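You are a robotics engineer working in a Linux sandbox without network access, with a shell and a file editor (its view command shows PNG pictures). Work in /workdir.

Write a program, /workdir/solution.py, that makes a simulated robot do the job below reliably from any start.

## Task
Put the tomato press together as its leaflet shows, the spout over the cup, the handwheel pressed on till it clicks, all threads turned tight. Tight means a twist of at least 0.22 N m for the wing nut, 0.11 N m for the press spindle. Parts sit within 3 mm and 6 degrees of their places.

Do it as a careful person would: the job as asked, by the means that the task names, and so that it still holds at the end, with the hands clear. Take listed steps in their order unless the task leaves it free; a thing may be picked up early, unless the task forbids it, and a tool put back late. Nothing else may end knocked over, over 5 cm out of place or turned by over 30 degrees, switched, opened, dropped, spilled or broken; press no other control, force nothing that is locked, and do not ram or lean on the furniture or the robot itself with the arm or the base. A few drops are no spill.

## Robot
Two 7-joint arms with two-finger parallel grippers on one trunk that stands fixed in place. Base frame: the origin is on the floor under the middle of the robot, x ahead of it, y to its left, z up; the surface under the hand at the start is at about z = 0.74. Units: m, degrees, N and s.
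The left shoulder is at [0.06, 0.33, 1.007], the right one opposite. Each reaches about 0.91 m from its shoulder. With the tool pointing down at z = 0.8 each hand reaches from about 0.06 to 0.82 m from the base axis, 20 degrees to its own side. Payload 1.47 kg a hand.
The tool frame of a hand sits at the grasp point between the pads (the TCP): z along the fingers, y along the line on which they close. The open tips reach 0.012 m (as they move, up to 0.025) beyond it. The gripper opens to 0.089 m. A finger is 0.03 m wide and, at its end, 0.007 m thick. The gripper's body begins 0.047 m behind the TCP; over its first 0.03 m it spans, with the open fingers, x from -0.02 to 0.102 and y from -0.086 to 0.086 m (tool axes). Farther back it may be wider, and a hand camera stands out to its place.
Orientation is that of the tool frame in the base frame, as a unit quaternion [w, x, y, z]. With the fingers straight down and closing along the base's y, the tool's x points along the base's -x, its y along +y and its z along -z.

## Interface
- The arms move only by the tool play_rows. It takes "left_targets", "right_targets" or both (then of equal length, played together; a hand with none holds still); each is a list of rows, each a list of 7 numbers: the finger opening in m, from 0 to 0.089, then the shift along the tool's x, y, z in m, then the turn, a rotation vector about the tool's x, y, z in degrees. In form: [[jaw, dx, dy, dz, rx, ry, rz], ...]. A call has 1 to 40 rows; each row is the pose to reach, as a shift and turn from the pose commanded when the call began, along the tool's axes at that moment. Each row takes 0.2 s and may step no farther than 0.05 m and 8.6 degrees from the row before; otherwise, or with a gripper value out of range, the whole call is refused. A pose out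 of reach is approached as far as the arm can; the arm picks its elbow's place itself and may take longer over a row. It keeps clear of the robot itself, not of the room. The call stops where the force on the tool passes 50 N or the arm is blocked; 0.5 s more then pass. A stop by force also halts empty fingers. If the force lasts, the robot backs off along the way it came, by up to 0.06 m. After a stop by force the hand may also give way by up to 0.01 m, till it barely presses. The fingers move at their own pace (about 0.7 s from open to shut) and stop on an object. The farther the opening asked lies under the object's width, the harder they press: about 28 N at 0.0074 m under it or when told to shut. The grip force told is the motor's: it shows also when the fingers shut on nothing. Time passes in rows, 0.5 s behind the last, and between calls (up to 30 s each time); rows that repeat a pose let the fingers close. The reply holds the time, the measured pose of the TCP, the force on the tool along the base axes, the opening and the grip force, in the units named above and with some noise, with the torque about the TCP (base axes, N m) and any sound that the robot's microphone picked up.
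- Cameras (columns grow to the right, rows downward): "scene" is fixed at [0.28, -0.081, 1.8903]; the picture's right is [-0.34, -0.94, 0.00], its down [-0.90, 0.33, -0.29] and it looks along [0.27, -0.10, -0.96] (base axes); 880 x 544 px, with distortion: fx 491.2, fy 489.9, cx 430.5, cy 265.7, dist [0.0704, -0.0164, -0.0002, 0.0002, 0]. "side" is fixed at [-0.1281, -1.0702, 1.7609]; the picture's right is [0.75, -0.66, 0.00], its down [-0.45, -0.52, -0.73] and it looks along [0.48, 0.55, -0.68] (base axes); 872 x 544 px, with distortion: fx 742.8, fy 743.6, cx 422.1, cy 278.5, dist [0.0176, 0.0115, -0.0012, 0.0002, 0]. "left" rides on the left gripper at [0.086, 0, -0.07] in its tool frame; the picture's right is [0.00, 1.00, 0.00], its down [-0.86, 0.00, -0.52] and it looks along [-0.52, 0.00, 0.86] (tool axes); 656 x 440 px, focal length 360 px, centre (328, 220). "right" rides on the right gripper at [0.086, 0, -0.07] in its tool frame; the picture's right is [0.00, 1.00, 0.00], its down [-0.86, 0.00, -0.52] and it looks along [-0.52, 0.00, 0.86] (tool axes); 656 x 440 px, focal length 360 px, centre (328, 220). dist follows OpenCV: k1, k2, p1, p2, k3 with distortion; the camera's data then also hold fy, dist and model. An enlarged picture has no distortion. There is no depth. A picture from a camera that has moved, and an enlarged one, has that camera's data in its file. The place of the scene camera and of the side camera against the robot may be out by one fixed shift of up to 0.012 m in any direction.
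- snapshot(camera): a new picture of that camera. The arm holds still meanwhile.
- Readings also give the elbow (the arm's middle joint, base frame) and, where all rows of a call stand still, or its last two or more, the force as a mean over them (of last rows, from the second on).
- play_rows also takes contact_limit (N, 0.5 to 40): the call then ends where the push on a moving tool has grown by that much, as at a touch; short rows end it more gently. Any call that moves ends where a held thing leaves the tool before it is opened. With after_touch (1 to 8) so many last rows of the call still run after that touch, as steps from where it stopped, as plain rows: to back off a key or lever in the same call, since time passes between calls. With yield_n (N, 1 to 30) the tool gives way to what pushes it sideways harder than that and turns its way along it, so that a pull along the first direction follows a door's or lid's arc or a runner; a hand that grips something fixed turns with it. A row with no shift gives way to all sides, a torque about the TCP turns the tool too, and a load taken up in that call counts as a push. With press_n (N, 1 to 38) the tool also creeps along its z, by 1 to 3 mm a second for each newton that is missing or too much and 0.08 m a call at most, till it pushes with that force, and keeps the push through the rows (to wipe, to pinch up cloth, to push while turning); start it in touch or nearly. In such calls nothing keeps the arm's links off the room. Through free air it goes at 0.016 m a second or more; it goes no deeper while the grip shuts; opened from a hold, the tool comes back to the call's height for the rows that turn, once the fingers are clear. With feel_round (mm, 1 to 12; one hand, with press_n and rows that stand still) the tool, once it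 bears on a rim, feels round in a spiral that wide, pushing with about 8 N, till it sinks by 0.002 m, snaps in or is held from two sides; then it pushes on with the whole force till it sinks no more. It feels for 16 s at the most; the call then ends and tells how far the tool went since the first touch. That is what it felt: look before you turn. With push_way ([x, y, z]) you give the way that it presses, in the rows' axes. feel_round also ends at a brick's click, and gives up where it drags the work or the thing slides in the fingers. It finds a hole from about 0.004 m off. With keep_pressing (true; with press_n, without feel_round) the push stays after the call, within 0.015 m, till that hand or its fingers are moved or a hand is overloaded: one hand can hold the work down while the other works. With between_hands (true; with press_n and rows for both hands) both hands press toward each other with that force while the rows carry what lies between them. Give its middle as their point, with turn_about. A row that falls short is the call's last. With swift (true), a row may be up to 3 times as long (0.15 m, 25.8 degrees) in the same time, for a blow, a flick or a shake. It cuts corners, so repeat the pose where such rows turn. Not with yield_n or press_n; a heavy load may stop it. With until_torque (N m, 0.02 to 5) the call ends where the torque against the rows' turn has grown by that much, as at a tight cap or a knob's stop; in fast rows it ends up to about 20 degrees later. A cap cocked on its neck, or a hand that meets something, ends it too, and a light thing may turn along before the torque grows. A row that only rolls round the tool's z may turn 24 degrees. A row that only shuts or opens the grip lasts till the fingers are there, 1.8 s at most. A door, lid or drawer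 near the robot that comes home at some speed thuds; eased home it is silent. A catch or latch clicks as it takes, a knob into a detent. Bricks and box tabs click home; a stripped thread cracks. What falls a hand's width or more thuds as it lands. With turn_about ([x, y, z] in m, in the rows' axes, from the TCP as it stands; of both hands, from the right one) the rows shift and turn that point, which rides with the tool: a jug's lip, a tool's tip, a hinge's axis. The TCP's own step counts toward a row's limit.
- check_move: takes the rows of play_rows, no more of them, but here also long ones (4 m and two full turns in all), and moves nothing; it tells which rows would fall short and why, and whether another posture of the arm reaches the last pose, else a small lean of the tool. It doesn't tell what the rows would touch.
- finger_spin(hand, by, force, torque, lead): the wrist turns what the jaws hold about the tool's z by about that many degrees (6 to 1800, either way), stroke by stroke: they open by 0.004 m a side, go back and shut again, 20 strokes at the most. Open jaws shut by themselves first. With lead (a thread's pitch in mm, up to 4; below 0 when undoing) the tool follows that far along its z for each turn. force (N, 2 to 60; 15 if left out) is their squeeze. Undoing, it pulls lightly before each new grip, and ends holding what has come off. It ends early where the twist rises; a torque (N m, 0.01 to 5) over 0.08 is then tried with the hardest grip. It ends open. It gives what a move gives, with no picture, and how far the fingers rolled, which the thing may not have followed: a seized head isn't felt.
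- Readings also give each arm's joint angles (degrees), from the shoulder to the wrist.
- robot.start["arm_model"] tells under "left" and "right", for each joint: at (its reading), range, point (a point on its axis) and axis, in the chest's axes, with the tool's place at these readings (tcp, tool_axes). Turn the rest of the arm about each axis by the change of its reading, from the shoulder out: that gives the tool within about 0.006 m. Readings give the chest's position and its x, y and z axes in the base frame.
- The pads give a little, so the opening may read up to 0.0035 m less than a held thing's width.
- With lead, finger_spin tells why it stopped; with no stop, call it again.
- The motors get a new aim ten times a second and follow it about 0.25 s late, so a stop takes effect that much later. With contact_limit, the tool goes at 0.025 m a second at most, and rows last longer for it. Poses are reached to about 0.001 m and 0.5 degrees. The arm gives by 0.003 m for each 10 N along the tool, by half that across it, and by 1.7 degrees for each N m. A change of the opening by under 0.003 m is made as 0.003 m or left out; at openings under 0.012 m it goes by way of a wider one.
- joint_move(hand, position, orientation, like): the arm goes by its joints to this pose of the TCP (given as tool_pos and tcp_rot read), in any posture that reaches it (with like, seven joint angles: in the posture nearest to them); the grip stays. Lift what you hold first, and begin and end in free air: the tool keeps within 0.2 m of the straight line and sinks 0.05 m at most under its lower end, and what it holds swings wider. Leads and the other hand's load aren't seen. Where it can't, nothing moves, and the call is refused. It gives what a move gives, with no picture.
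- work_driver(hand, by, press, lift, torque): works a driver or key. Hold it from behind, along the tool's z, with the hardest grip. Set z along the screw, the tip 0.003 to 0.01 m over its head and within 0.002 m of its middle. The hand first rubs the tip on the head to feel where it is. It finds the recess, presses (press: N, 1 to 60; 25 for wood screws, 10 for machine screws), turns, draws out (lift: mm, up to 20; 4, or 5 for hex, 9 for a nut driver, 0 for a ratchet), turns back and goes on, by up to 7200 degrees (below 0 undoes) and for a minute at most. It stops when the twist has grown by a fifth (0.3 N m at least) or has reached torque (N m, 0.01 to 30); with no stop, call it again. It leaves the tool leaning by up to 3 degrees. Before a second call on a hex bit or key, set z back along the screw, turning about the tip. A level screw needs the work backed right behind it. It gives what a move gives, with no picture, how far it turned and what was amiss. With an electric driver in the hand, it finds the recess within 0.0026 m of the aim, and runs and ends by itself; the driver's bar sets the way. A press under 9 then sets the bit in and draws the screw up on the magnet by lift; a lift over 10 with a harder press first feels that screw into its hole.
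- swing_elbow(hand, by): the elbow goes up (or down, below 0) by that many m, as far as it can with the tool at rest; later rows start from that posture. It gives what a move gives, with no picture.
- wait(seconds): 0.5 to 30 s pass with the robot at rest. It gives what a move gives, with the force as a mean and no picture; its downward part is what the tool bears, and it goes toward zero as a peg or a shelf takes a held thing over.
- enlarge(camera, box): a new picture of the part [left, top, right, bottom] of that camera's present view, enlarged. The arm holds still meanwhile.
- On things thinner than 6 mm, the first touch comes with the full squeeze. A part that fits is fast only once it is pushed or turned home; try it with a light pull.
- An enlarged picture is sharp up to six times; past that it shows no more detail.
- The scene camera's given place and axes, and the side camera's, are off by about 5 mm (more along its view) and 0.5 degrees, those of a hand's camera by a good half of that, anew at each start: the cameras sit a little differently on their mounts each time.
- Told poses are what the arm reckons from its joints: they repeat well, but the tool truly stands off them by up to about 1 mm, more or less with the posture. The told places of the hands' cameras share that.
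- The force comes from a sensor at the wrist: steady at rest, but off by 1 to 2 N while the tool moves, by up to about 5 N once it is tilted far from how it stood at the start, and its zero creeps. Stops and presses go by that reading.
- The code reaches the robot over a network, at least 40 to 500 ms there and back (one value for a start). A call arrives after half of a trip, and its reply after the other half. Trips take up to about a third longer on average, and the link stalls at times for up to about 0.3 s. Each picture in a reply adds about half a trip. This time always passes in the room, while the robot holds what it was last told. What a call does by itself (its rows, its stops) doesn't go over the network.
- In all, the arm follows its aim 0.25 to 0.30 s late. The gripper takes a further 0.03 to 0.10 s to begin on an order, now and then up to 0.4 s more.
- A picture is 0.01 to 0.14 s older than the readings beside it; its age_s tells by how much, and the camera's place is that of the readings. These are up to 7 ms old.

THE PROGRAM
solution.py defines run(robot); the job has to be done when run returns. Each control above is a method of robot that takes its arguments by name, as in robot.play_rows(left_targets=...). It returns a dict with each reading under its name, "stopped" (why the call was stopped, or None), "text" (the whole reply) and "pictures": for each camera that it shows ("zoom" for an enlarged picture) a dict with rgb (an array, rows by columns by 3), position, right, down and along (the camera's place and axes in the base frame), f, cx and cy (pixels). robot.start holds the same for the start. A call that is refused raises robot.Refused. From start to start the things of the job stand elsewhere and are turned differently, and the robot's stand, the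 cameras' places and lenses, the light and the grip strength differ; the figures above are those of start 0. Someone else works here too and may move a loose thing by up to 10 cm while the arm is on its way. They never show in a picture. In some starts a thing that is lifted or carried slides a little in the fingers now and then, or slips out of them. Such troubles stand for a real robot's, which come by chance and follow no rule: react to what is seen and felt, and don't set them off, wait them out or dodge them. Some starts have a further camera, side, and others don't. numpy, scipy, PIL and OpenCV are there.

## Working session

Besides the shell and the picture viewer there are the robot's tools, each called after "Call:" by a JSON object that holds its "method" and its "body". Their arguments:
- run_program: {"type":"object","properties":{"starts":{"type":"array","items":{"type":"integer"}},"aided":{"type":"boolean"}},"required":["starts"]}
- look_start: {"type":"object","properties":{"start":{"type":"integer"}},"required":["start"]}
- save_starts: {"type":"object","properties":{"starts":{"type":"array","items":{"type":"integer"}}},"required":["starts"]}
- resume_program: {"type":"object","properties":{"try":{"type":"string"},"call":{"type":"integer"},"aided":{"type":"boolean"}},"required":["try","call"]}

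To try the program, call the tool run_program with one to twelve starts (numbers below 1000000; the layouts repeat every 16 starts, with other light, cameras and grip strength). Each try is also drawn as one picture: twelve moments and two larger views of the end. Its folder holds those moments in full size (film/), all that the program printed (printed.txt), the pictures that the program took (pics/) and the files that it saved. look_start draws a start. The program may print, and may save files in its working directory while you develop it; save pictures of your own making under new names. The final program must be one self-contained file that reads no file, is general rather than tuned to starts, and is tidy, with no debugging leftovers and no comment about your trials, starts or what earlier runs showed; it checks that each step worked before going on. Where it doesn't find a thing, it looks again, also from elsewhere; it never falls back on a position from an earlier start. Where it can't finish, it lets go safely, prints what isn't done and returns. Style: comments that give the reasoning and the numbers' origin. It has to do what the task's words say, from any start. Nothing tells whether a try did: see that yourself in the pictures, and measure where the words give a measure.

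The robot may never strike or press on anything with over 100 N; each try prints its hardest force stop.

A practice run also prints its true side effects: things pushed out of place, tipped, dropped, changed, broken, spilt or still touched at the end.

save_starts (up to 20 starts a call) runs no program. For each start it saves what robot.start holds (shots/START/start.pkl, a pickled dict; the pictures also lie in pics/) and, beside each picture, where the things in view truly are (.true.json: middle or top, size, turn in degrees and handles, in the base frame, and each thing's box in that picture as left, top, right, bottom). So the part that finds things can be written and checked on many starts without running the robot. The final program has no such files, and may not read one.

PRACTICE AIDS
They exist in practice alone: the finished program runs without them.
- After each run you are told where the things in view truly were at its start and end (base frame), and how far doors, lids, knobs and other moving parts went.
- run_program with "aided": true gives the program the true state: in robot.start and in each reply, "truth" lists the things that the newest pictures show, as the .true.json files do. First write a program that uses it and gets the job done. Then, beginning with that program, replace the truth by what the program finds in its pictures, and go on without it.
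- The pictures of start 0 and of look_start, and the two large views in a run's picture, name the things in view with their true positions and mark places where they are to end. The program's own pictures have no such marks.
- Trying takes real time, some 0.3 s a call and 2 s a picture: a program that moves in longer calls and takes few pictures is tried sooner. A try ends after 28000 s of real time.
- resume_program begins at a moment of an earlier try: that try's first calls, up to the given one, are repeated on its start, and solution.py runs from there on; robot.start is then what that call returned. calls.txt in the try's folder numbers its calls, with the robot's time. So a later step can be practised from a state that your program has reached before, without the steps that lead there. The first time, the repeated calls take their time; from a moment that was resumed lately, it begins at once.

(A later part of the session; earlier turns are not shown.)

```bash
cd /workdir; cat src/a_math.py src/b_arm.py src/c_vision.py
```

```text
import contextlib
import functools
import itertools
from dataclasses import dataclass, field

import cv2
import numpy as np
from scipy.spatial.transform import Rotation

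# ---------------------------------------------------------------------------------------------
# Poses. All lengths are in mm and all angles in degrees. The frame is the robot's base frame
# raised to the table's nominal height, so z is the height over the table. A pose is a 4x4 matrix.
# ---------------------------------------------------------------------------------------------
TABLE_Z = 740.0
UP = np.array([0.0, 0.0, 1.0])


def from_metres(point):
    return np.asarray(point, float) * 1000 - TABLE_Z * UP


def pose(position=(0, 0, 0), turn=(0, 0, 0)):
    """A pose from a position and a rotation vector or matrix."""
    result = np.eye(4)
    result[:3, 3] = position
    result[:3, :3] = turn if np.ndim(turn) == 2 else Rotation.from_rotvec(turn, degrees=True).as_matrix()
    return result


def upright(x=0.0, y=0.0, z=0.0, yaw=0.0):
    return pose((x, y, z), (0, 0, yaw))


def inv(frame):
    return np.linalg.inv(frame)


def apply(frame, points):
    return np.asarray(points, float) @ frame[:3, :3].T + frame[:3, 3]


def placed_balls(frame, balls):
    """Balls are rows of x, y, z and radius."""
    return np.hstack([apply(frame, balls[:, :3]), balls[:, 3:]])


def shifted(frame, shift):
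    return pose(shift) @ frame


def raised(frame, height):
    return shifted(frame, height * UP)


def turn_vector(matrix):
    return Rotation.from_matrix(matrix[:3, :3]).as_rotvec(degrees=True)


def norm(vectors):
    return np.linalg.norm(vectors, axis=-1)


def unit(vectors):
    return vectors / (norm(vectors)[..., None] + 1e-12)


def heading(vector):
    return np.degrees(np.arctan2(vector[1], vector[0]))


def direction(angle):
    return np.array([np.cos(np.radians(angle)), np.sin(np.radians(angle)), 0.0])


def wrap(angle):
    return (angle + 180) % 360 - 180


def yaw_of(frame):
    return heading(frame[:3, 0])


def lean_of(frame):
    return np.degrees(np.arccos(np.clip(frame[2, 2], -1, 1)))


def tool_turn(yaw, tilt=0.0):
    """Fingers down with the camera on the side `yaw`, then tipped toward that side by `tilt`."""
    return upright(yaw=yaw) @ pose(turn=(0, -tilt, 0)) @ pose(turn=(180, 0, 0))


# ---------------------------------------------------------------------------------------------
# The arm. Link lengths and joint ranges are those of robot.start["arm_model"]; the left arm's
# readings count the odd joints the other way round.
# ---------------------------------------------------------------------------------------------
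SHOULDERS = {'left': np.array([60.0, 330, 267]), 'right': np.array([60.0, -330, 267])}
JOINT_SIGNS = {'left': np.array([-1, 1, -1, 1, -1, 1, -1]), 'right': np.ones(7)}
JOINT_LOW = np.array([-173, -114, -173, -1, -173, -93, -173])
JOINT_HIGH = np.array([173, 116, 173, 179, 173, 176, 173])
UPPER_ARM, FOREARM = np.array([52.5, 0, 293]), np.array([-77.5, 0, 342.5])
WRIST_TO_TCP = np.array([-76, 0, 246.8])
TOOL_FLIP = np.diag([-1.0, -1, 1])


def about(axis, radians):
    radians = np.asarray(radians)
    return Rotation.from_rotvec(radians[..., None] * np.eye(3)['xyz'.index(axis)]).as_matrix()


def forward(side, joints):
    """The poses of the forearm, at the elbow, and of the wrist for these joint readings."""
    q = np.radians(joints * JOINT_SIGNS[side])
    upper = about('z', q[0]) @ about('y', q[1]) @ about('z', q[2])
    lower = pose(SHOULDERS[side] + upper @ UPPER_ARM, upper @ about('y', q[3]))
    fork = lower @ pose(FOREARM, about('z', q[4]))
    return lower, fork, fork @ pose(turn=about('y', q[5]))


def reach_left(side, tool):
    """By how much the arm could stretch farther at this pose. The wrist can circle the tool's axis."""
    span = tool[:3, 3] - WRIST_TO_TCP[2] * tool[:3, 2] - SHOULDERS[side]
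    axial = span @ tool[:3, 2]
    radial = norm(span - axial * tool[:3, 2]) + WRIST_TO_TCP[0]
    return norm(UPPER_ARM) + norm(FOREARM) - np.hypot(axial, radial)


def posture(side, tool):
    """Joint readings for the pose with the elbow as nearly on top as may be, or None.

    For each value of the last joint the wrist's place is known, and the rest follows in closed form."""
    q7 = np.radians(np.arange(-172, 173, 2.0))
    last = tool[:3, :3] @ TOOL_FLIP @ about('z', -q7)
    span = tool[:3, 3] - last @ WRIST_TO_TCP - SHOULDERS[side]
    bend = (norm(span) ** 2 - norm(UPPER_ARM) ** 2 - norm(FOREARM) ** 2) / (2 * norm(UPPER_ARM) * norm(FOREARM))
    q4 = np.arccos(np.clip(bend, -1, 1)) + np.arctan2(*UPPER_ARM[::2]) - np.arctan2(*FOREARM[::2])
    in_lower, in_last = about('y', -q4) @ UPPER_ARM + FOREARM, np.einsum('nji,nj->ni', last, span)
    sine = -in_last[:, 1] / in_lower[:, 0]
    q5 = np.arcsin(np.clip(sine, -1, 1))
    q6 = np.arctan2(in_lower[:, 0] * np.cos(q5), in_lower[:, 2]) - np.arctan2(in_last[:, 0], in_last[:, 2])
    upper = last @ about('y', -q6) @ about('z', -q5) @ about('y', -q4)
    options = []
    for sign in (1, -1):
        q1 = np.arctan2(sign * upper[:, 1, 2], sign * upper[:, 0, 2])
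        q2 = sign * np.arccos(np.clip(upper[:, 2, 2], -1, 1))
        q3 = np.arctan2(sign * upper[:, 2, 1], -sign * upper[:, 2, 0])
        joints = wrap(np.degrees(np.stack([q1, q2, q3, q4, q5, q6, q7], 1))) * JOINT_SIGNS[side]
        options.extend(joints[(bend < 1) & (abs(sine) < 1) & ((joints > JOINT_LOW) & (joints < JOINT_HIGH)).all(1)])
    if not options:
        return None
    options = np.array(options)
    twist = ((options[:, [0, 2, 4]] / (120, 60, 60)) ** 2).sum(1) + (np.maximum(abs(options[:, 6]) - 140, 0) / 30) ** 2
    return options[twist.argmin()] if twist.min() < 4 else None


def tip_length(opening):
    """How far the finger tips stand beyond the TCP: 12 mm when open, swinging out on 55 mm links."""
    return np.sqrt(55 ** 2 - (opening / 2 - 9) ** 2) - 30.04


@functools.cache
def gripper_balls(opening, reach):
    """The gripper as balls (x, y, z, radius) in the tool frame, with its finger tips at z = `reach`."""
    pad, balls = opening / 2, []
    for side in (1, -1):
        # The finger is a plate of 30 x 40 x 7 mm with a rib on its back; thin links lead to the knuckle.
        for behind, x in itertools.product((1, 8, 16, 24, 32, 39), (-14, -7, 0, 7, 14)):
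            back = 11 if abs(x) < 8 and behind > 1 else 6
            balls += [(x, side * (pad + y), reach - behind, 1) for y in (1, back)]
        links = ((8, 44), (10, 56), (18, 50), (26, 57), (34, 66), (35, 78), (20, 86))
        balls += [(0, side * (pad + y), reach - behind, 8) for y, behind in links]
    for z, x, y in itertools.product((-57, -75, -95, -115, -135), (-1, 1), range(-40, 41, 16)):
        balls.append((x * (13 - (z + 57) * 0.18), y, z, 10))
    balls += [(-41, 0, z, 18) for z in (-107, -91)]                        # the box opposite the camera
    balls += [(87, 0, -78, 21), (70, 0, -95, 9), (58, 0, -103, 9), (46, 0, -111, 9)]  # the camera and its stalk
    balls += [(0, 0, z, 44) for z in range(-160, -270, -25)]               # flange and wrist housing
    return np.array(balls, float)


def arm_balls(side, joints):
    """Forearm and wrist as balls. The forearm's last link bows out to the arm's own side to carry the wrist."""
    lower, fork, wrist = forward(side, joints)
    bow = np.array([(0, 0, -160, 44), (0, 22, -120, 44), (0, 45, -80, 42), (0, 58, -40, 42), (0, 58, 0, 42), (0, 25, 0, 42)])
    return np.vstack([placed_balls(lower, np.array([(0, 0, 0, 70), *((FOREARM[0], 0, z, 50) for z in range(0, 161, 40))])),
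                      placed_balls(fork, bow * (1, 1 if side == 'left' else -1, 1, 1)),
                      placed_balls(wrist, np.array([(x, 0, 0, 46) for x in (0, -38, WRIST_TO_TCP[0])]))])


# ---------------------------------------------------------------------------------------------
# Vision. Bare metal mirrors the table, so colour blobs do not outline the parts; their rims do.
# A part is a list of edge samples. It is found by correlating these with the edge directions in
# pictures rectified to each rim's height, and measured by pulling the samples onto the edges.
# ---------------------------------------------------------------------------------------------
CAMERA_MOUNT = pose((86.4, 0, -69.8), (0, -31.13, 0)) @ upright(yaw=90)


def sample(image, pixels):
    flat = pixels.reshape(-1, 2).astype(np.float32)
    rows = np.pad(flat, ((0, -len(flat) % 1024), (0, 0))).reshape(-1, 1024, 2)  # remap limits the map's sides
    values = cv2.remap(image, rows, None, cv2.INTER_LINEAR).reshape(-1, image.shape[2])
    return values[:len(flat)].reshape(pixels.shape[:-1] + (-1,))


def edges_seen_from(eye, edges, frame):
    """Points and tangents of the samples that face the eye; those of round sides move out to the outline."""
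    points = apply(frame, edges[:, :3])
    tangents, *faces = (edges[:, k:k + 3] @ frame[:3, :3].T for k in (3, 6, 9))
    toward = unit(eye - points)
    facing = np.maximum(*((face * toward).sum(1) for face in faces)) >= 0
    return (points + edges[:, 12:] * unit(np.cross(tangents, toward)))[facing], tangents[facing]


class View:
    """One picture of a hand's camera."""

    def __init__(self, picture, hand):
        self.hand, self.opening = hand, hand.opening
        axes = Rotation.from_matrix(np.array([picture['right'], picture['down'], picture['along']]).T)
        # The picture's axes are told more finely than the tool's, but its place is told in a frame up to
        # 1 mm off that of the tool readings, so it is taken from those. The arm is at rest.
        tool = pose(hand.told[:3, 3], axes.as_matrix() @ CAMERA_MOUNT[:3, :3].T)
        self.told = tool @ CAMERA_MOUNT
        self.off = from_metres(picture['position']) - self.told[:3, 3]  #DBG
        self.focal = picture['f']
        self.rgb = picture['rgb']
        self.centre = np.array([picture['cx'], picture['cy']]) - 0.5
        self.size = np.array(self.rgb.shape[1::-1])

    @property
    @functools.lru_cache(8)
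    def colour(self):
        """Logarithms make contrast independent of the light. Channels: brightness, red over green and
        blue over green; the last two count double, as grey steel and wood differ mostly in hue."""
        logs = np.log(cv2.GaussianBlur(self.rgb.astype(np.float32), (0, 0), 0.7) + 12)
        return logs @ np.array([[0.3, 0.5, 0.2], [2, -2, 0], [0, -2, 2]], np.float32).T

    @property
    def camera(self):
        return self.hand.to_world @ self.told @ self.hand.mount_error

    def project(self, points):
        local = apply(inv(self.camera), points)
        return local[..., :2] / np.maximum(local[..., 2:], 1) * self.focal + self.centre

    def shows(self, points, margin=3):
        """Which points lie inside the picture and are not behind a finger."""
        pixels = self.project(points)
        inside = ((pixels > margin) & (pixels < self.size - 1 - margin)).all(-1)
        to_tool = CAMERA_MOUNT @ inv(self.hand.to_world @ self.told)
        eye, ends = apply(to_tool, self.camera[:3, 3]), apply(to_tool, points)
        tip = tip_length(self.opening)
        # The camera looks between the fingers. A ray is cut if it meets a finger or a knuckle in one of
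        # these planes beside the gap: (distance from the pad, start of the finger behind its tip).
        for beside, behind in ((0, -2), (4, -2), (8, -2), (14, 18), (24, 40), (34, 50), (45, 62)):
            aside = ends[..., 1] - eye[1]
            share = (self.opening / 2 + beside - np.sign(aside) * eye[1]) / np.maximum(abs(aside), 1e-6)
            hit = eye + share[..., None] * (ends - eye)
            inside &= ~((share < 0.99) & (abs(hit[..., 0]) < 18) & (hit[..., 2] < tip - behind))
        return inside

    def edge_points(self, edges, frame):
        """Points and tangents of the samples that this picture would show of a part at `frame`."""
        points, tangents = edges_seen_from(self.camera[:3, 3], edges, frame)
        shown = self.shows(points)
        return points[shown], tangents[shown]

    def nearest_edges(self, points, tangents, reach):
        """For each sample the pixel of the best edge within `reach` mm, its normal and a weight of 0 to 1."""
        pixels = self.project(points)
        along = unit(self.project(points + 0.1 * tangents) - pixels)
        normals = along[:, ::-1] * (1, -1)
        scale = self.focal / np.maximum(norm(points - self.camera[:3, 3]), 30)
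        span = max(reach * np.median(scale), 1.5)
        offsets = np.arange(-np.ceil(2 * span) - 2, np.ceil(2 * span) + 3) / 2
        line = pixels[:, None] + offsets[:, None] * normals[:, None]
        before, after = (sample(self.colour, line + side * along[:, None]) for side in (-1.2, 1.2))
        profile = (before + after + sample(self.colour, line)) / 3
        strength = norm(profile[:, 2:] - profile[:, :-2])
        offsets = offsets[1:-1]
        left, middle, right = strength[:, :-2], strength[:, 1:-1], strength[:, 2:]
        clear = np.maximum(middle - norm(after - before)[:, 2:-2] / 2.4, 0)  # crossing edges do not count
        weights = clear ** 2 / (clear ** 2 + 0.03 ** 2)                      # 0.03 per pixel: well over the grain
        merit = (middle >= np.maximum(left, right)) * weights * clear ** 0.3 * np.exp(-(offsets[1:-1] / span) ** 2)
        best = np.arange(len(points)), merit.argmax(1)
        vertex = 0.25 * (left - right)[best] / np.minimum((left + right - 2 * middle)[best], -1e-9)
        found = pixels + (offsets[1:-1][best[1]] + np.clip(vertex, -0.25, 0.25))[:, None] * normals
        return found, normals / scale[:, None], weights[best] * (merit[best] > 0)


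def fit(views, edges, frame_for, spread, reaches=(2.0, 1.2, 0.7, 0.5, 0.4)):
    """Pull a model onto the pictures' edges.

    `frame_for(x)` gives the part's pose for the unknowns x, which start at zero and are expected
    within `spread`. Returns the pose and the share of the visible samples that lie on an edge."""
    x, spread, share = np.zeros(len(spread)), np.asarray(spread, float), 0.0
    for reach in reaches:
        matches, frame = [], frame_for(x)
        for view in views:
            points, tangents = view.edge_points(edges, frame)
            if len(points):
                matches.append((view, apply(inv(frame), points), *view.nearest_edges(points, tangents, reach)))
        if sum(len(match[1]) for match in matches) < 15:
            return frame, 0.0

        def misses(unknowns):
            moved = frame_for(unknowns)
            return np.concatenate([((view.project(apply(moved, local)) - found) * normals).sum(1)
                                   for view, local, found, normals, _ in matches])

        weights, miss = np.concatenate([match[4] for match in matches]), misses(x)
        slopes = np.stack([(misses(x + 0.01 * step) - miss) / 0.01 for step in np.eye(len(x))], 1)
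        change = np.zeros(len(x))
        for _ in range(4):
            # Neighbouring samples share their errors, so each counts as a measurement good to 1 mm only.
            trust = weights / (1 + ((miss + slopes @ change) / (0.4 * reach)) ** 2) ** 2
            change = np.linalg.solve(slopes.T * trust @ slopes + np.diag(spread ** -2),
                                     -slopes.T * trust @ miss - x / spread ** 2)
        x = x + change
        share = np.mean(weights * (abs(miss + slopes @ change) < max(0.5, reach)))
    return frame_for(x), share


class Sweep:
    """Edge directions over a window of the table, pooled from several views, for any height.

    An edge is sharp only at its true height, where all the views agree on it. Directions are kept
    as complex numbers of twice their angle, so grain and wood streaks cancel round a closed rim."""

    def __init__(self, views, middle, half, cell):
        self.cell, self.planes, self.sources = cell, {}, []
        self.corner = np.asarray(middle[:2]) - half
        self.shape = tuple((2 * np.broadcast_to(half, 2) / cell).astype(int))
        for view in views:
            shrink = min(1.0, 1.3 * view.camera[2, 3] / view.focal / cell)
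            image = cv2.resize(view.colour, None, fx=shrink, fy=shrink, interpolation=cv2.INTER_AREA)
            lens = np.array([[view.focal, 0, view.centre[0] + 0.5], [0, view.focal, view.centre[1] + 0.5], [0, 0, 1]])
            lens = np.array([[shrink, 0, -0.5], [0, shrink, -0.5], [0, 0, 1]]) @ lens
            pixels = np.stack(np.meshgrid(*map(np.arange, image.shape[1::-1]), [1]), -1)[:, :, 0]
            rays = pixels[::2, ::2] @ np.linalg.inv(lens).T
            # Steep views count most: in flat ones the parts hide their own rims and each other.
            steep = (unit(rays) @ view.camera[2, :3]) ** 4
            weight = view.shows(apply(view.camera, 300 * rays)) * (steep + 0.02)
            weight = cv2.resize(weight, image.shape[1::-1], interpolation=cv2.INTER_NEAREST)
            self.sources.append((np.dstack([image, weight.astype(np.float32)]), lens @ inv(view.camera)[:3]))

    def plane(self, z):
        if z not in self.planes:
            total, count = np.zeros(self.shape, np.complex64), np.zeros(self.shape, np.float32)
            to_table = np.array([[0, self.cell, self.corner[0]], [self.cell, 0, self.corner[1]], [0, 0, z], [0, 0, 1]])
            for image, projection in self.sources:
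                flat = cv2.warpPerspective(image, projection @ to_table, self.shape[::-1], flags=cv2.WARP_INVERSE_MAP + 1)
                shown = cv2.erode(flat[..., 3], np.ones((5, 5)))
                left, top, width, height = cv2.boundingRect((shown > 0).astype(np.uint8))
                if width:
                    box = np.s_[top:top + height, left:left + width]
                    dx, dy = (cv2.Sobel(flat[box], -1, *order, scale=1 / 8)[..., :3] for order in ((0, 1), (1, 0)))
                    doubled = ((dx + 1j * dy) ** 2).sum(-1)
                    total[box] += shown[box] * doubled / (abs(doubled) + 0.04 ** 2)
                    count[box] += shown[box]
            mean = 127 * total / (count + 0.02)
            self.planes[z] = np.round([mean.real, mean.imag]).astype(np.int8)
        return self.planes[z]

    def scores(self, edges, frame):
        """For each cell, how well the part fits when shifted from `frame` to there: -1 to 1."""
        points, tangents = edges_seen_from(1e4 * UP, edges, frame)
        weights = -(tangents[:, 0] - 1j * tangents[:, 1]) ** 2
        heights = np.round(points[:, 2] / 3) * 3
        total = np.zeros(self.shape, np.float32)
        rows, columns = self.shape
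        for (i, j), z, weight in zip(np.round(points[:, :2] / self.cell).astype(int), heights, weights):
            if abs(i) < rows and abs(j) < columns:
                real, imaginary = self.plane(z)[:, max(i, 0):rows + min(i, 0), max(j, 0):columns + min(j, 0)]
                total[max(-i, 0):rows + min(-i, 0), max(-j, 0):columns + min(-j, 0)] += cv2.addWeighted(
                    real, weight.real, imaginary, -weight.imag, 0, dtype=cv2.CV_32F)
        return total / float(127 * abs(weights).sum())

    def peaks(self, edges, frames, count, apart):
        """The best (score, pose) pairs over all the window and all of `frames`, at least `apart` mm apart."""
        best, which, found = np.full(self.shape, -1, np.float32), np.zeros(self.shape, int), []
        for index, frame in enumerate(frames):
            scores = self.scores(edges, frame)
            which[scores > best] = index
            np.maximum(best, scores, out=best)
        for _ in range(count):
            i, j = np.unravel_index(best.argmax(), best.shape)
            place = (*(self.corner + self.cell * np.array([i, j])), 0)
            found.append((best[i, j], shifted(frames[which[i, j]], place)))
            cv2.circle(best, (int(j), int(i)), int(apart / self.cell), -1, -1)
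        return found
```

```bash
cd /workdir; cat src/d_parts.py src/e_plan.py
```

```text
# ---------------------------------------------------------------------------------------------
# The parts, as measured in calibrated pictures of the hand cameras. Each has its origin in the
# middle of its underside, as it stands in the finished press.
# ---------------------------------------------------------------------------------------------
ROD_Y, ROD_TOP, PEDESTAL_TOP, RING_X, WHEEL_TOP = 94.0, 213.7, 80.0, -106.0, 28.2


def rim(radius, z, x=0.0, y=0.0, up=1, out=1, keep=None):
    """Edge samples of a circle between a face that looks `up` and a wall that looks `out`.

    A sample is a point, its tangent, the normals of its two faces and the radius of a round side."""
    angles = np.linspace(0, 2 * np.pi, int(np.clip(3 * radius, 24, 90)), endpoint=False)
    radial = np.stack([np.cos(angles), np.sin(angles), 0 * angles], 1)
    edges = np.hstack([radial * radius + (x, y, z), np.cross(UP, radial), 0 * radial + up * UP, out * radial,
                       0 * radial[:, :1]])
    return edges if keep is None else edges[keep(edges[:, 0], edges[:, 1])]


def line(start, end, radius=0.0, step=2.5):
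    """Edge samples of a straight edge or, with a radius, of both outlines of a cylinder."""
    start, end = np.array(start, float), np.array(end, float)
    return np.array([[*point, *unit(end - start), *np.zeros(6), side] for side in {radius, -radius}
                     for point in np.linspace(start, end, max(3, int(norm(end - start) / step)))])


def both_sides(*edges):
    """The edges and their mirror images across y = 0."""
    edges = np.vstack(edges)
    return np.vstack([edges, edges * ([1, -1, 1] * 4 + [1])])


def moved(edges, frame):
    vectors = [edges[:, k:k + 3] @ frame[:3, :3].T for k in (3, 6, 9)]
    return np.hstack([apply(frame, edges[:, :3]), *vectors, edges[:, 12:]])


def disc(radius, low, high, x=0.0, y=0.0, bore=-1e3):
    """A solid is its pose, its half sizes, the radius that widens its footprint and that of its bore."""
    return upright(x, y, (low + high) / 2), (0, 0, (high - low) / 2), radius, bore


def block(xs, ys, zs, frame=np.eye(4)):
    corners = np.array([xs, ys, zs], float)
    return frame @ pose(corners.mean(1)), abs(corners[:, 1] - corners[:, 0]) / 2, 0.0, -1e3


@dataclass
class Grip:
    tool: np.ndarray     # the tool's pose in the part's frame
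    width: float         # what the jaws read when they hold
    gap: float           # their opening on the way in
    cost: float
    final: bool          # good enough to mount the part with, not just to move it over the table


def pinches(places, width, gap, depths, tilts=range(0, 51, 10), final_tilt=50, cost=0.0, across=(0, 6, 11)):
    """Grips that close along y at each of `places`.

    Tilting about the closing axis leaves the pads flat on the part and adds reach. The place is met
    by a point `depth` behind the tips; for low parts it lies `across` toward the corner that dips."""
    return [Grip(place @ tool_turn(0, tilt) @ pose((np.sign(tilt) * aside, 0, depth - tip_length(width))), width, gap,
                 cost + abs(tilt) / 50 + aside / 20 + rank / 2, abs(tilt) <= final_tilt)
            for place, tilt, (rank, depth), aside in itertools.product(places, tilts, enumerate(depths), across)
            if tilt or not aside]


def lying(lean, z, height):
    """A rest pose that leans by `lean` and has the point z of the part's axis `height` over the table."""
    return pose(height * UP, (0, lean, 0)) @ upright(z=-z)


@dataclass(eq=False)
class Kind:
    name: str
    edges: np.ndarray
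    face: np.ndarray                 # samples on faces that look up, to check the colour
    paint: str
    solids: list
    grips: list = field(default_factory=list)
    repeat: int = 0                  # it looks the same after this turn about its axis; 0 for a round part
    rests: tuple = (np.eye(4),)      # how it may rest, the usual way first
    score: float = 0.5               # least correlation to count as found; look-alikes stay below
    count: int = 1
    sides: tuple = ()                # more edges, which tell little while the part stands upright

    def __post_init__(self):
        self.all_edges = np.vstack([self.edges, *self.sides])
        self.middle = (self.edges[:, :3].min(0) + self.edges[:, :3].max(0)) / 2 * UP
        self.radius = norm(self.edges[:, :3] - self.middle).max()


BASE = Kind('base', np.vstack([
    rim(47.95, PEDESTAL_TOP), rim(30.45, 16, RING_X), rim(26.3, 16, RING_X),
    both_sides(rim(4.25, ROD_TOP, y=ROD_Y), rim(9.85, PEDESTAL_TOP, y=ROD_Y), *(
        line((*a, 9), (*b, 9), step=6) for a, b in (((55.5, 0), (55.5, 98)), ((36, 118), (-38, 118)),
                                                    ((-54, 111), (-135, 40)), ((-140.5, 26), (-140.5, 0)))))]),
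    rim(30, PEDESTAL_TOP), 'red',
    [block((-50, 56), (-118, 118), (0, 10)), block((-95, 0), (-100, 100), (0, 10)), disc(45, 0, 16, -98),
     disc(48, 0, PEDESTAL_TOP), *(disc(r, 0, top, y=y) for r, top in ((10, 80), (5.2, ROD_TOP)) for y in (ROD_Y, -ROD_Y))],
    repeat=360, score=0.25)
# The leaflet is an A3 sheet on a stand that leans back by 30 degrees; its origin is on its lower edge.
LEAFLET = Kind('leaflet', both_sides(line((0, 0, 4.5), (0, 208, 4.5), step=8), line((2, 210, 8), (60, 210, 108), step=4)),
               line((10, -180, 22), (10, 180, 22), step=10), 'grey',
               [block((0, 140), (-214, 214), (-100, 325), pose(4.5 * UP, (0, 30, 0))), block((0, 230), (-214, 214), (0, 5))],
               repeat=360, score=0.6)
RACK = Kind('rack', np.vstack([
    both_sides(line((-97, 49.7, 21.5), (97, 49.7, 21.5), step=6), line((99.3, 0, 21.5), (99.3, 48, 21.5), step=6),
               line((-99.3, 0, 21.5), (-99.3, 48, 21.5), step=6), rim(12.5, 33.3, -54.5, 27)),
    rim(8.4, 21.5, 70, -25), rim(5.5, 21.5, 12, -25), rim(9, 125.5, 15.5, 28), rim(9, 125.5, 72.5, 28)]),
    rim(9, 33.3, -54.5, 27), 'grey',
    [block((-100, 100), (-50, 50), (0, 22)), *(block((-74, -35), (y - 5.5, y + 5.5), (0, 31)) for y in (27, -27))],
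    repeat=360, score=0.35)

CUP = Kind('cup', np.vstack([rim(28, 60), rim(26.25, 60)]), rim(27.1, 60), 'grey', [disc(28, 0, 60)],
           pinches([upright(z=48)], 56, 72, (14, 8)))
SIEVE = Kind('sieve', np.vstack([rim(29, 21), rim(22, 21)]), rim(25.5, 21), 'grey', [disc(29, 16, 21), disc(24, 0, 16)],
             pinches([upright(z=18.5)], 58, 72, (9, 6)))
PAN = Kind('pan', np.vstack([*(rim(r, 22, keep=lambda x, y: x > -70) for r in (74.75, 71.75)), both_sides(
    rim(6, 3, y=ROD_Y), line((-100, 13.5, 22), (-76, 13.5, 22)), line((-100, 10.5, 22), (-76, 10.5, 22)),
    line((14, 82, 3), (14, 107, 3)), line((-14, 82, 3), (-14, 107, 3)), line((-13, 108, 3), (13, 108, 3)))]),
    rim(40, 3), 'grey',
    [disc(74.75, 0, 22, bore=71.75), disc(72, 0, 3), block((-100, -73), (-13.5, 13.5), (0, 22)),
     block((-14, 14), (-108, 108), (0, 3)), *(disc(4.7, 0, 8, *(60 * direction(a))[:2]) for a in range(45, 360, 90))],
    pinches([upright(-91, 0, 12, yaw) for yaw in (0, 180)], 27, 38, (9.5, 7), (0, 10), across=(0,))
    + pinches([upright(yaw=a) @ upright(0, y, 13) for a in range(0, 360, 15) for y in (72.5, -72.5)], 4.5, 13, (8,),
              (0, 10), -1, 1.0, (0,)),
    repeat=360, score=0.42)
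TRAY = Kind('tray', np.vstack([rim(56, 18), rim(53.75, 18)]), rim(47, 4), 'grey',
            [disc(56, 0, 18, bore=53.5), disc(56, 0, 4)],
            pinches([upright(0, y, 13.5) for y in (53.7, -53.7)], 4.6, 13, (7, 5), (0, 10, 20), across=(0, 6)))
BASKET = Kind('basket', np.vstack([rim(51.5, 72), rim(49, 72)]), rim(50.25, 72), 'grey', [disc(51.5, 0, 72, bore=49)],
              pinches([upright(0, y, 59) for y in (49.1, -49.1)], 4.8, 14, (16,), (0, 10, 20, 30), across=(0,)))
PLATE = Kind('plate', np.vstack([rim(11, 83), rim(6.5, 83), rim(47, 4.5)[::2]]), rim(35, 6), 'red',
             [disc(47, 0, 6), disc(11, 0, 83)], pinches([upright(z=76)], 22, 36, (14, 7)))
PAD = Kind('pad', np.vstack([rim(12, 17.5), rim(13, 7, up=-1), line((0, 0, 8), (0, 0, 16), 13, 1.5)]), rim(5, 15), 'yellow',
           [disc(13, 7, 17.5), disc(5, 0, 7)], pinches([upright(z=12)], 26, 38, (7, 5), range(-50, 51, 10)),
           rests=(np.eye(4), lying(49, 12, 13.2)), score=0.4)
TUBE = Kind('tube', np.vstack([rim(9, 104), rim(6.5, 104)]), rim(7.7, 104), 'grey', [disc(9, 0, 104)],
            pinches([upright(z=94)], 18, 30, (14,), across=(0,)), rests=(upright(z=21.5),), score=0.62, count=2,
            sides=(rim(9, 0, up=-1), line((0, 0, 3), (0, 0, 101), 9, 6)))
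BEAM = Kind('crossbeam', both_sides(
    line((16, 0, 16), (16, 110, 16), step=4), line((-16, 0, 16), (-16, 110, 16), step=4),
    line((-14, 112, 16), (14, 112, 16)), rim(5.45, 16, y=ROD_Y), rim(8.25, 16, keep=lambda x, y: y > 0)),
    line((0, 20, 16), (0, 80, 16), 9), 'red', [block((-16, 16), (-112, 112), (0, 16))],
    pinches([upright(z=9, yaw=90)], 32, 44, (7, 5), range(0, 41, 10)),
    repeat=180, score=0.48)
# Grips near the beam's ends cannot lift its 0.39 kg but will do to slide it. They may also lean across it for reach.
BEAM_DRAGS = [grip for y, roll in itertools.product((95, -95, 75, -75), range(-15, 16, 5))
              for grip in pinches([upright(0, y, 9 + abs(roll) / 2.6, 90) @ pose(turn=(roll, 0, 0))], 32, 42, (6, 4.5),
                                  range(0, 51, 10), cost=(roll / 8) ** 2 + (95 - abs(y)) / 40)]
WASHER = Kind('washer', np.vstack([rim(12.5, 2.5), rim(5.5, 2.5)]), rim(9, 2.5), 'grey', [disc(12.5, 0, 2.5)],
              pinches([upright(z=1.25)], 25, 36, (6.5, 4.5), (0, 10, 20, 30)), rests=(upright(z=30.8),), count=2)
NUT = Kind('wing nut', np.vstack([*(rim(r, 11.7, keep=lambda x, y: abs(y) > 2.4) for r in (10, 6.25)), both_sides(
    *(line((12 * s, 1.8, 21), (19 * s, 1.8, 21), step=1.2) for s in (1, -1)))]), rim(8.1, 11.7), 'grey',
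    [disc(10, 0, 11.7), block((-21, 21), (-2, 2), (3, 22))],
    pinches([upright(z=8)], 20, 32, (6, 4), final_tilt=30)
    + pinches([upright(z=8, yaw=a) for a in (20, -20, 40, -40)], 20, 40, (6, 4), final_tilt=-1, cost=1.0),
    repeat=180, score=0.45, count=2)
SPINDLE = Kind('spindle', np.vstack([
    rim(15, 56), rim(15, 44, up=-1), rim(4.5, 69), rim(6.5, 0, up=-1), line((0, 0, 45), (0, 0, 55), 15, 1.5),
    line((0, 0, 58), (0, 0, 67), 5.5, 1.5), line((0, 0, 2), (0, 0, 42), 7.5)]), line((0, 0, 5), (0, 0, 60)), 'grey',
    [disc(8, 0, 44), disc(15, 44, 56), disc(5.5, 56, 69)],
    pinches([upright(z=50)], 30, 44, (9, 6), range(-80, 81, 10), 50), rests=(lying(80, 50, 15.8),), score=0.31)
WHEEL = Kind('handwheel', np.vstack([*(rim(39.5, 5.5) + np.eye(13)[12] * side for side in (5.5, -5.5)),
                                     rim(13.5, 25), rim(10.5, WHEEL_TOP)]), rim(39.5, 11), 'grey',
             [disc(45, 0, 11, bore=34), disc(40, 0, 8), disc(13.5, 0, WHEEL_TOP)], pinches([upright(z=19)], 27, 39, (8, 6)))
# The more telling shapes come first, so that what they cover is not taken for one of the later ones.
LOOSE_KINDS = (PAN, TRAY, BASKET, WHEEL, PLATE, BEAM, CUP, SIEVE, TUBE, WASHER, PAD, SPINDLE, NUT)


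@dataclass(eq=False)
class Part:
    kind: Kind
    pose: np.ndarray
    mounted: bool = False

    @property
    def middle(self):
        return apply(self.pose, self.kind.middle)


# ---------------------------------------------------------------------------------------------
# Planning. Once the base is found, the world frame is its frame: x away from the robot, y along
# the line of the rods.
# ---------------------------------------------------------------------------------------------
WORK_AREA = np.array([350, 570])   # half sizes of this job's share of the bench
LIFT = 35.0      # this much higher, the fingers are clear of the part in any grip
RELEASE = 5.0    # the jaws open by this much to let go
FIRST_TURN = 15  # a threaded part has to be turned at least this far either way of its goal before it is let go
# The table, the wall behind it, and room for whatever the neighbours keep on either side.
ROOM = [block((-380, 400), (-2000, 580), (-100, 0)), block((390, 600), (-2000, 2000), (0, 1500)),
        block((-200, 400), (590, 2000), (0, 130)), block((130, 400), (-2000, -610), (0, 330))]


class Obstacles:
    def __init__(self, parts, solids=()):
        solids = [*solids, *((part.pose @ solid[0], *solid[1:]) for part in parts for solid in part.kind.solids)]
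        frames, self.half, self.radius, self.bore = (np.array(column, float) for column in zip(*solids))
        self.frames = inv(frames)

    def clearance(self, balls):
        """The least distance between any of the balls (x, y, z, radius) and any solid."""
        local = self.frames[:, :3, :3] @ balls[:, :3].T + self.frames[:, :3, 3:]
        x, y, z = (abs(local) - self.half[..., None]).transpose(1, 0, 2)

        def combined(a, b):
            return np.hypot(np.maximum(a, 0), np.maximum(b, 0)) + np.minimum(np.maximum(a, b), 0)

        across = np.maximum(combined(x, y) - self.radius[:, None], self.bore[:, None] - np.hypot(x, y))
        return (combined(across, z) - balls[:, 3]).min()


def outline_balls(kind):
    """Points on the part's solids, close enough together for the margins kept while carrying."""
    points = []
    for frame, (x, y, z), radius, _ in kind.solids:
        if radius:
            ring = [radius * direction(a) for a in np.linspace(0, 360, int(radius / 2) + 6, endpoint=False)]
        else:
            ring = [(a, b, 0) for a in np.linspace(-x, x, int(x / 7) + 2) for b in np.linspace(-y, y, int(y / 7) + 2)]
        points += [apply(frame, ring + height * UP) for height in np.linspace(-z, z, int(z / 12) + 2)]
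    return np.pad(np.vstack(points), ((0, 0), (0, 1)))


@dataclass
class Move:
    cost: float
    hand: 'Hand'
    grip: Grip
    start: np.ndarray         # the part's pose when taken and when put down, each turned about
    goal: np.ndarray = None   # its own axis the way that suits the hand
    drag: tuple = None        # length and turn, if the part is slid rather than carried


def alike(kind, frame):
    """All the poses in which the part is the same as at `frame`, in steps of 15 degrees for round ones."""
    return [frame @ upright(yaw=yaw) for yaw in range(0, 360, kind.repeat or 15)]


def turned_rests(kind, rest, step=None):
    """The rest pose at all yaws that differ; by default in steps that move the part's far points by 3 mm."""
    span = 360 if lean_of(rest) > 5 else kind.repeat or 1
    return [upright(yaw=yaw) @ rest for yaw in np.arange(0, span, step or min(10, np.degrees(3 / kind.radius)))]


def easiest(hand, kind, grip, frames, opening, hover, others, budget, spin=0):
    """Of the poses `frames` of a part, the one where the hand holds it most easily, and can also
    turn it by `spin` either way: (cost, pose) or None."""
    ranked = []
    for frame in frames:
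        tools = [frame @ upright(yaw=angle) @ grip.tool for angle in sorted({0, spin, -spin}, key=abs)]
        if tools[0][2, 2] < -0.5:
            slack = min(hand.reach_left(raised(tool, height)) for tool in tools for height in (0, hover))
            twist = max(abs(hand.twist(tool)) for tool in tools)
            if slack > 2 and twist < 150:
                ranked.append((4 * (1 + tools[0][2, 2]) + max(0, 1 - slack / 25) ** 2 + (twist / 200) ** 2, frame, tools))
    gripper, best = gripper_balls(opening, tip_length(grip.width)), None
    table = Obstacles([], ROOM)
    for cost, frame, tools in sorted(ranked, key=lambda entry: entry[0]):
        if cost >= budget:
            break
        balls = placed_balls(tools[0], gripper)
        # The table and the part itself are known to a few tenths of a mm; other things deserve a wider berth.
        if table.clearance(balls) < 1 or Obstacles([Part(kind, frame)]).clearance(balls) < 0.7:
            continue
        balls = np.vstack([placed_balls(tool, gripper) for tool in tools])
        postures = [hand.posture(tool) for tool in tools] if others.clearance(balls) > 0.5 else [None]
        if any(joints is None for joints in postures):
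            continue
        arm_room = min(others.clearance(hand.arm_balls(joints)) for joints in postures)
        cost += 2 * max(0, 1 - arm_room / 30) ** 2
        if arm_room > 10 and cost < budget:
            # The way in and out is straight up, and the pan and the beam overhang what lies beside the press.
            room = others.clearance(np.vstack([balls + (0, 0, height, 0) for height in range(0, 130, 10)]))
            cost += 2 * max(0, 1 - room / 8) ** 2
            if room > 0.5 and cost < budget:
                best, budget = (cost, frame), cost
    return best


def ways_to_take(hands, part, grips, obstacles):
    """The easiest moves without a goal for each grip and hand, the easiest first."""
    kind, moves = part.kind, []
    starts = alike(kind, part.pose)
    for grip, hand in itertools.product(sorted(grips, key=lambda grip: grip.cost), hands):
        # Ways far worse than the best can still be the only ones that suit the goal, but there is a limit.
        budget = min([move.cost + 6 for move in moves] + [20]) - grip.cost
        take = easiest(hand, kind, grip, starts, grip.gap, LIFT, obstacles, budget)
        if take:
            moves.append(Move(grip.cost + take[0], hand, grip, take[1]))
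    return sorted(moves, key=lambda move: move.cost)


def completed(takes, kind, goals, hover, obstacles, spin=0):
    """The easiest of `takes` that can also lower the part from `hover` above one of `goals`, or None."""
    best, goals = None, [frame for goal in goals for frame in alike(kind, goal)]
    for take in takes:
        budget = (best.cost if best else 25) - take.cost
        put = budget > 0 and easiest(take.hand, kind, take.grip, goals, take.grip.width + RELEASE, hover, obstacles,
                                     budget, spin)
        if put:
            best = Move(take.cost + put[0], take.hand, take.grip, take.start, put[1])
    return best


def plan_move(hands, part, goals, hover, others):
    """The easiest way for one hand to take the part and mount it, or None."""
    obstacles, grips = Obstacles(others), [grip for grip in part.kind.grips if grip.final]
    spin = FIRST_TURN if part.kind in (NUT, SPINDLE) else 0
    return completed(ways_to_take(hands, part, grips, obstacles), part.kind, goals, hover, obstacles, spin)


def plan_stopover(hands, part, goals, hover, others):
    """A move to a free spot of the table from where the part can be mounted, or None.

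    It serves to change hands, or to trade a cramped or far-reaching grip for a proper one."""
    kind, rest = part.kind, part.kind.rests[0]
    obstacles, outline = Obstacles(others), outline_balls(kind)
    takes = ways_to_take(hands, part, kind.grips, obstacles)
    if not takes:
        return None
    spots, best = [], None
    for x, y, frame in itertools.product(range(-320, -60, 30), range(-450, 451, 30), turned_rests(kind, rest, 45)):
        spot = shifted(frame, (x, y, 0))
        balls = placed_balls(spot, outline)
        room = obstacles.clearance(balls * (1, 1, 0, 1) + (0, 0, 5, 0))
        if room > 15 and (abs(balls[:, :2]) < WORK_AREA).all():
            spots.append((max(0, 60 - room) / 20 + np.hypot(x + 220, y) / 200, spot))
    for cost, spot in sorted(spots, key=lambda entry: entry[0])[:60]:
        there = completed(takes, kind, [spot], LIFT, obstacles)
        onward = there and plan_move(hands, Part(kind, spot), goals, hover, others)
        if onward:
            there.cost += cost + onward.cost
            best = there if best is None or there.cost < best.cost else best
        if best and best.cost < takes[0].cost + cost + 4:
            break
    return best


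def trailing(take, length, turn):
    """The beam's poses as its gripped end is drawn `length` mm, `turn` degrees off its axis, and it swings in behind."""
    end = take.start @ upright(0, take.grip.tool[1, 3])
    way = upright(yaw=turn)[:3, :3] @ unit(end[:3, 3] - take.start[:3, 3])
    return [shifted(end @ upright(yaw=turn * share), way * length * share) @ inv(end) @ take.start
            for share in np.linspace(0, 1, int(length / 15))[1:]]


def plan_drag(hands, part, goals, hover, others):
    """A way to slide the beam out of a gap, to where a hand can take it by its middle, or None."""
    obstacles, outline = Obstacles(others), outline_balls(BEAM)
    takes = ways_to_take(hands, part, BEAM_DRAGS, obstacles)
    # The best grip at either end for either hand: the others would meet the same things on the way.
    takes = {(take.hand, round(take.start[1, 1] * np.sign(take.grip.tool[1, 3]))): take for take in takes[::-1]}.values()
    best = None
    for take, turn, length in itertools.product(takes, (0, 15, -15, 30, -30, 45, -45), (120, 170, 240, 320)):
        hand, grip, cost = take.hand, take.grip, take.cost + length / 300
        path = trailing(take, length, turn)
        balls = np.vstack([outline, placed_balls(grip.tool, gripper_balls(grip.gap, tip_length(grip.width)))])
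        if best and cost > best.cost or min(hand.reach_left(frame @ grip.tool) for frame in path) < 2:
            continue
        room = min(obstacles.clearance(placed_balls(frame, balls)) - min(5, k) for k, frame in enumerate(path))
        joints = [hand.posture(frame @ grip.tool) for frame in path[::2]] if room > 0 else [None]
        if all(q is not None and obstacles.clearance(hand.arm_balls(q)) > 15 for q in joints):
            onward = plan_move(hands, Part(BEAM, path[-1]), goals, hover, others)
            if onward and (best is None or cost + onward.cost < best.cost):
                best = Move(cost + onward.cost, hand, grip, take.start, path[-1], (length, turn))
    return best
```

```bash
cd /workdir; cat src/f_hand.py
```

```text
# ---------------------------------------------------------------------------------------------
# One arm: its moves and its pictures.
# ---------------------------------------------------------------------------------------------
OPEN = 89.0
CLUTTER_TOP = 150.0   # over all that lies loose: a tube in the rack ends at 126


class Trouble(Exception):
    """Something did not go as planned; the message says what was seen or felt."""


def between(start, end, pace):
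    """Poses along a straight line, `pace` mm and 7.5 degrees apart at most (a row may turn by 8.6)."""
    step = inv(start) @ end
    count = int(np.ceil(max(norm(step[:3, 3]) / pace, norm(turn_vector(step)) / 7.5, 0.5)))
    return [start @ pose(step[:3, 3] * k / count, turn_vector(step) * k / count) for k in range(1, count + 1)]


def aimed_at(point, distance, turn, above_axis=0.0):
    """The tool pose with this orientation that has `point` in the picture's middle, or so many degrees over it."""
    ray = pose(turn=(above_axis, 0, 0))[:3, 2]
    return shifted(pose(turn=turn[:3, :3]), point - turn[:3, :3] @ apply(CAMERA_MOUNT, distance * ray))


class Hand:
    """One arm with its gripper and camera. Its poses are in the world frame."""

    def __init__(self, robot, side):
        self.robot, self.side = robot, side
        self.sign = 1 if side == 'left' else -1
        self.to_world = np.eye(4)       # from the frame that this arm's readings are in
        self.mount_error = np.eye(4)    # from the camera's true pose to its told one
        self.table_colour = np.zeros(3)
        self.jaws = OPEN                # the opening asked for
        self.load = np.zeros((0, 4))    # what it holds, as balls in the tool frame
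        self.heard = ''                 # the sounds told in its replies
        picture = robot.start['pictures'][side]
        self.focal, self.size = picture['f'], np.array(picture['rgb'].shape[1::-1])
        self.read(robot.start)

    def read(self, reply):
        def reading(name):
            return np.array(reply[f'{self.side}_{name}'], float)

        self.told = pose(from_metres(reading('tool_pos')), Rotation.from_quat(np.roll(reading('tcp_rot'), -1)).as_matrix())
        self.joints, self.opening = reading('joint angles'), float(reading('width')) * 1000
        self.force, self.torque = reading('ft_force'), reading('ft_torque')
        self.heard += str(reply.get('heard', ''))
        self.reply = reply  #DBG
        return reply.get('stopped')

    @property
    def pose(self):
        return self.to_world @ self.told

    @property
    def shoulder(self):
        return apply(self.to_world, SHOULDERS[self.side])

    @property
    def home(self):
        """Out to its own side, off the table and out of the other arm's way."""
        return self.to_world @ shifted(tool_turn(50 * self.sign), (250, 560 * self.sign, 360))

    def reach_left(self, tool):
        return reach_left(self.side, inv(self.to_world) @ tool)

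    def posture(self, tool):
        return posture(self.side, inv(self.to_world) @ tool)

    def bearing(self, point):
        return heading(point - self.shoulder)

    def twist(self, tool):
        """About what the last joint has to turn by; it ends at 175, where the camera faces the shoulder."""
        return wrap(heading(tool[:3, 1]) + 90 - self.bearing(tool[:3, 3]))

    def arm_balls(self, joints):
        return placed_balls(self.to_world, arm_balls(self.side, joints))

    def balls(self):
        return np.vstack([gripper_balls(round(self.opening), round(tip_length(self.opening))), self.load])

    def within_reach(self, tool, slack=10):
        """The pose, drawn toward the shoulder till the arm has that much stretch left."""
        for _ in range(20):
            missing = slack - self.reach_left(tool)
            if missing > 0.1:
                tool = shifted(tool, -missing * direction(self.bearing(tool[:3, 3])))
        return tool

    def over(self, tips, opening, roll=0.0):
        """The pose with the finger tips at this point and the fingers down, rolled clockwise by `roll`.
        At the top of the press the arm is at full stretch, and may have to lean them out by a few degrees."""
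        for lean in np.arange(0, 20, 0.5):
            tool = pose(tips + 4 * UP) @ tool_turn(self.bearing(tips), lean) @ upright(z=4 - tip_length(opening), yaw=roll)
            if self.reach_left(tool) > 6:
                break
        return tool

    def play(self, rows, **options):
        """Play rows of (shift, turn) along the tool's axes. Returns why the robot stopped, or None."""
        rows = [[self.jaws / 1000, *np.divide(row[:3], 1000), *row[3:]] for row in rows]
        stopped = self.read(self.robot.play_rows(**{f'{self.side}_targets': np.array(rows).tolist()}, **options))
        if stopped and 'left the tool' in stopped:
            log(stopped[:80], 'of', len(rows), 'at', self.pose[:3, 3].round())  #DBG
            raise Trouble(f'the part slipped out of the {self.side} hand')
        return stopped

    def rest(self, rows, **options):
        return self.play(np.zeros((rows, 6)), **options)

    def pushing(self, force, way=-UP):
        """The options that keep up a push, by default straight down."""
        return dict(press_n=force, push_way=(way @ self.pose[:3, :3]).tolist())

    def holds(self, width):
        """The pads give by up to 3.5 mm; on nothing the jaws close by all the 8 mm that they are told to."""
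        return max(1.5, width - 4) < self.opening < width + 3

    def move(self, *goals, pace=40, hold=0, **options):
        """Go straight from pose to pose, `pace` mm a row, and rest for `hold` rows.

        Rows count from the pose last commanded. Reckoning them from the measured pose instead takes
        out whatever the arm has sagged or stuck by."""
        poses = [step for a, b in zip((self.pose, *goals), goals) for step in between(a, b, pace)] + [goals[-1]] * hold
        for first in range(0, len(poses), 22):   # so a call turns by less than half a turn
            if first and norm((self.pose - poses[first - 1])[:3, 3]) > 9:
                raise Trouble(f'the {self.side} arm fell short of its path')
            steps = inv(self.pose) @ np.array(poses[first:first + 22])
            stopped = self.play([(*step[:3, 3], *turn_vector(step)) for step in steps], **options)
            if stopped:
                return stopped
        return None

    def go(self, *goals, **how):
        """A move through free air, where any stop is trouble."""
        stopped = self.move(*goals, **how)
        if stopped:
            raise Trouble(f'the {self.side} arm stopped: {stopped}')

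    def settle(self, goal, pace=10, within=0.35):
        """Get to a pose nearby as exactly as the joints' friction lets it: to about 0.3 mm."""
        for _ in range(3):
            self.go(goal, pace=pace, hold=2)
            miss = inv(goal) @ self.pose
            if max(norm(miss[:3, 3]), 1.4 * norm(turn_vector(miss))) < within:
                return
        if norm(miss[:3, 3]) > 2.5:
            raise Trouble(f'the {self.side} arm stays {norm(miss[:3, 3]):.0f} mm off its aim')

    def roll(self, angle, pace=22.5, **options):
        """Roll clockwise about the tool's axis; such rows may turn by 24 degrees."""
        angles = np.linspace(0, angle, int(abs(angle) / (pace + 0.1)) + 2)[1:]
        return self.play([(0, 0, 0, 0, 0, each) for each in (*angles, angle)], **options)

    def tighten(self, torque):
        """Roll on by up to 48 degrees, till the torque reads this much. Under load single readings
        scatter by 0.06 N m, so a high one is checked against three more."""
        for _ in range(16):
            self.roll(3)
            readings = [self.torque[2]]
            while np.mean(readings) > torque:
                if len(readings) == 4:
                    log('  tightened', readings)  #DBG
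                    return True
                self.rest(1)
                readings.append(self.torque[2])
            log('  tighten', readings)  #DBG
        return False

    def set_jaws(self, opening):
        self.jaws = float(np.clip(opening, 0, OPEN))
        self.rest(2)

    def swing_to(self, goal):
        """Go by the joints, into the posture that the plans assume."""
        told, joints = inv(self.to_world) @ goal, self.posture(goal)
        self.read(self.robot.joint_move(
            hand=self.side, position=((told[:3, 3] + TABLE_Z * UP) / 1000).tolist(), like=joints.tolist(),
            orientation=np.roll(Rotation.from_matrix(told[:3, :3]).as_quat(), 1).tolist()))

    def mind_elbow(self, goal, obstacles):
        """Rows let the elbow drift aside. Raise it if the forearm would then come close to something at `goal`."""
        balls = placed_balls(pose((goal - self.pose)[:3, 3]), self.arm_balls(self.joints))
        if obstacles.clearance(balls) < 35:
            self.read(self.robot.swing_elbow(hand=self.side, by=0.15))
            log(f'  elbow {obstacles.clearance(balls):.0f} ->', obstacles.clearance(placed_balls(pose((goal - self.pose)[:3, 3]), self.arm_balls(self.joints))), self.joints, self.posture(self.pose))  #DBG

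    def arc(self, start, end, pace):
        """Poses from one to the other that circle the shoulder and keep the last joint off its end."""
        def polar(tool):
            offset = tool[:3, 3] - self.shoulder
            local = upright(yaw=-heading(offset)) @ tool
            swing = unit(np.cross(-UP, local[:3, 2])) * (180 - lean_of(local))
            return np.array([heading(offset), norm(offset[:2]), offset[2], yaw_of(pose(turn=-swing) @ local), *swing])

        a, b = polar(start), polar(end)
        change = b - a
        length = np.hypot(np.radians(change[0]) * max(a[1], b[1]), norm(change[1:3]))
        count = int(np.ceil(max(length / pace, (abs(change[0] + change[3]) + norm(change[4:])) / 7, 0.5)))
        return [pose(self.shoulder) @ upright(yaw=p[0]) @ pose((p[1], 0, p[2]), p[4:]) @ tool_turn(p[3])
                for p in np.linspace(a, b, count + 1)[1:]]

    def travel(self, goal, obstacles, feel=False):
        """Up, across and down to `goal`, at the lowest height that passes everything by 25 mm.
        With `feel` it goes slowly and stops at a touch, in case a thing has been put in its way."""
        start, balls, pace = self.pose, self.balls(), 30 if len(self.load) else 38
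        ends = [placed_balls(tool, balls) for tool in (start, goal)]
        floor = max(start[2, 3], goal[2, 3])
        if norm((goal - start)[:2, 3]) > 100:
            # Things may have been moved since they were seen, so long ways lead over all of them.
            floor = max(floor, *(CLUTTER_TOP + tool[2, 3] - end[:, 2].min() for tool, end in zip((start, goal), ends)))
        slack = min(10, self.reach_left(start), self.reach_left(goal))
        paths = []
        for height in np.arange(floor, floor + 300, 25):
            corners = [start, *(raised(tool, height - tool[2, 3]) for tool in (start, goal)), goal]
            path = [self.within_reach(tool, slack) for a, b in zip(corners, corners[1:]) if not np.allclose(a, b)
                    for tool in self.arc(a, b, pace)]
            lack = 0.0
            for tool in path:
                # Straight over either end the way is as free as the end itself, however tight that is.
                here = placed_balls(tool, balls)
                margin = min(25, *(norm((here - end)[:, :2]).max() - 3 for end in ends))
                if margin > 0:
                    joints = self.posture(tool)
                    here = here if joints is None else np.vstack([here, self.arm_balls(joints)])
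                    lack = max(lack, margin / 2 + max(margin - 12.5, 0) - obstacles.clearance(here))
            paths.append((lack, path))
            if not lack:
                break
        lack, path = min(paths, key=lambda entry: entry[0])
        if lack > 20:
            raise Trouble(f'there is no free way for the {self.side} arm')
        self.go(*path, goal, hold=1, **(dict(contact_limit=8) if feel else {}))
        log(f'  travel {self.side} {goal[:3, 3].round()} top {max(t[2, 3] for t in [goal] + path):.0f} lack {lack:.0f} miss {(self.pose - goal)[:3, 3].round(1)} slack {self.reach_left(goal):.0f} elbow {forward(self.side, self.joints)[0][2, 3]:.0f}/{0 if self.posture(goal) is None else forward(self.side, self.posture(goal))[0][2, 3]:.0f} armroom {obstacles.clearance(self.arm_balls(self.joints)):.0f} q7 {self.joints[6]:.0f}')  #DBG

    def picture(self, box=None):
        if box is None:
            return View(self.robot.snapshot(camera=self.side)['pictures'][self.side], self)
        return View(self.robot.enlarge(camera=self.side, box=[int(edge) for edge in box])['pictures']['zoom'], self)

    def close_up(self, points, margin):
        """An enlarged picture of these points and `margin` mm round them; past 6 times it gains nothing."""
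        local = apply(inv(self.pose @ CAMERA_MOUNT), points)
        depth = np.maximum(local[:, 2:], 20)
        low, high = (np.clip((local[:, :2] + side * margin) / depth * self.focal + self.size / 2, 0, self.size)
                     for side in (-1, 1))
        low, high = low.min(0), high.max(0)
        size = self.size * np.clip(((high - low) / self.size).max(), 1 / 6, 1)
        corner = np.clip((low + high - size) / 2, 0, self.size - size)
        return self.picture([*corner, *(corner + size)])

    def quarters(self):
        """The whole view in four enlarged pictures, which overlap so that no rim is lost on a seam."""
        size = 0.54 * self.size
        corners = np.array([(0, 0), (1, 0), (0, 1), (1, 1)]) * (self.size - size)
        return [self.picture([*corner, *(corner + size)]) for corner in corners]
```

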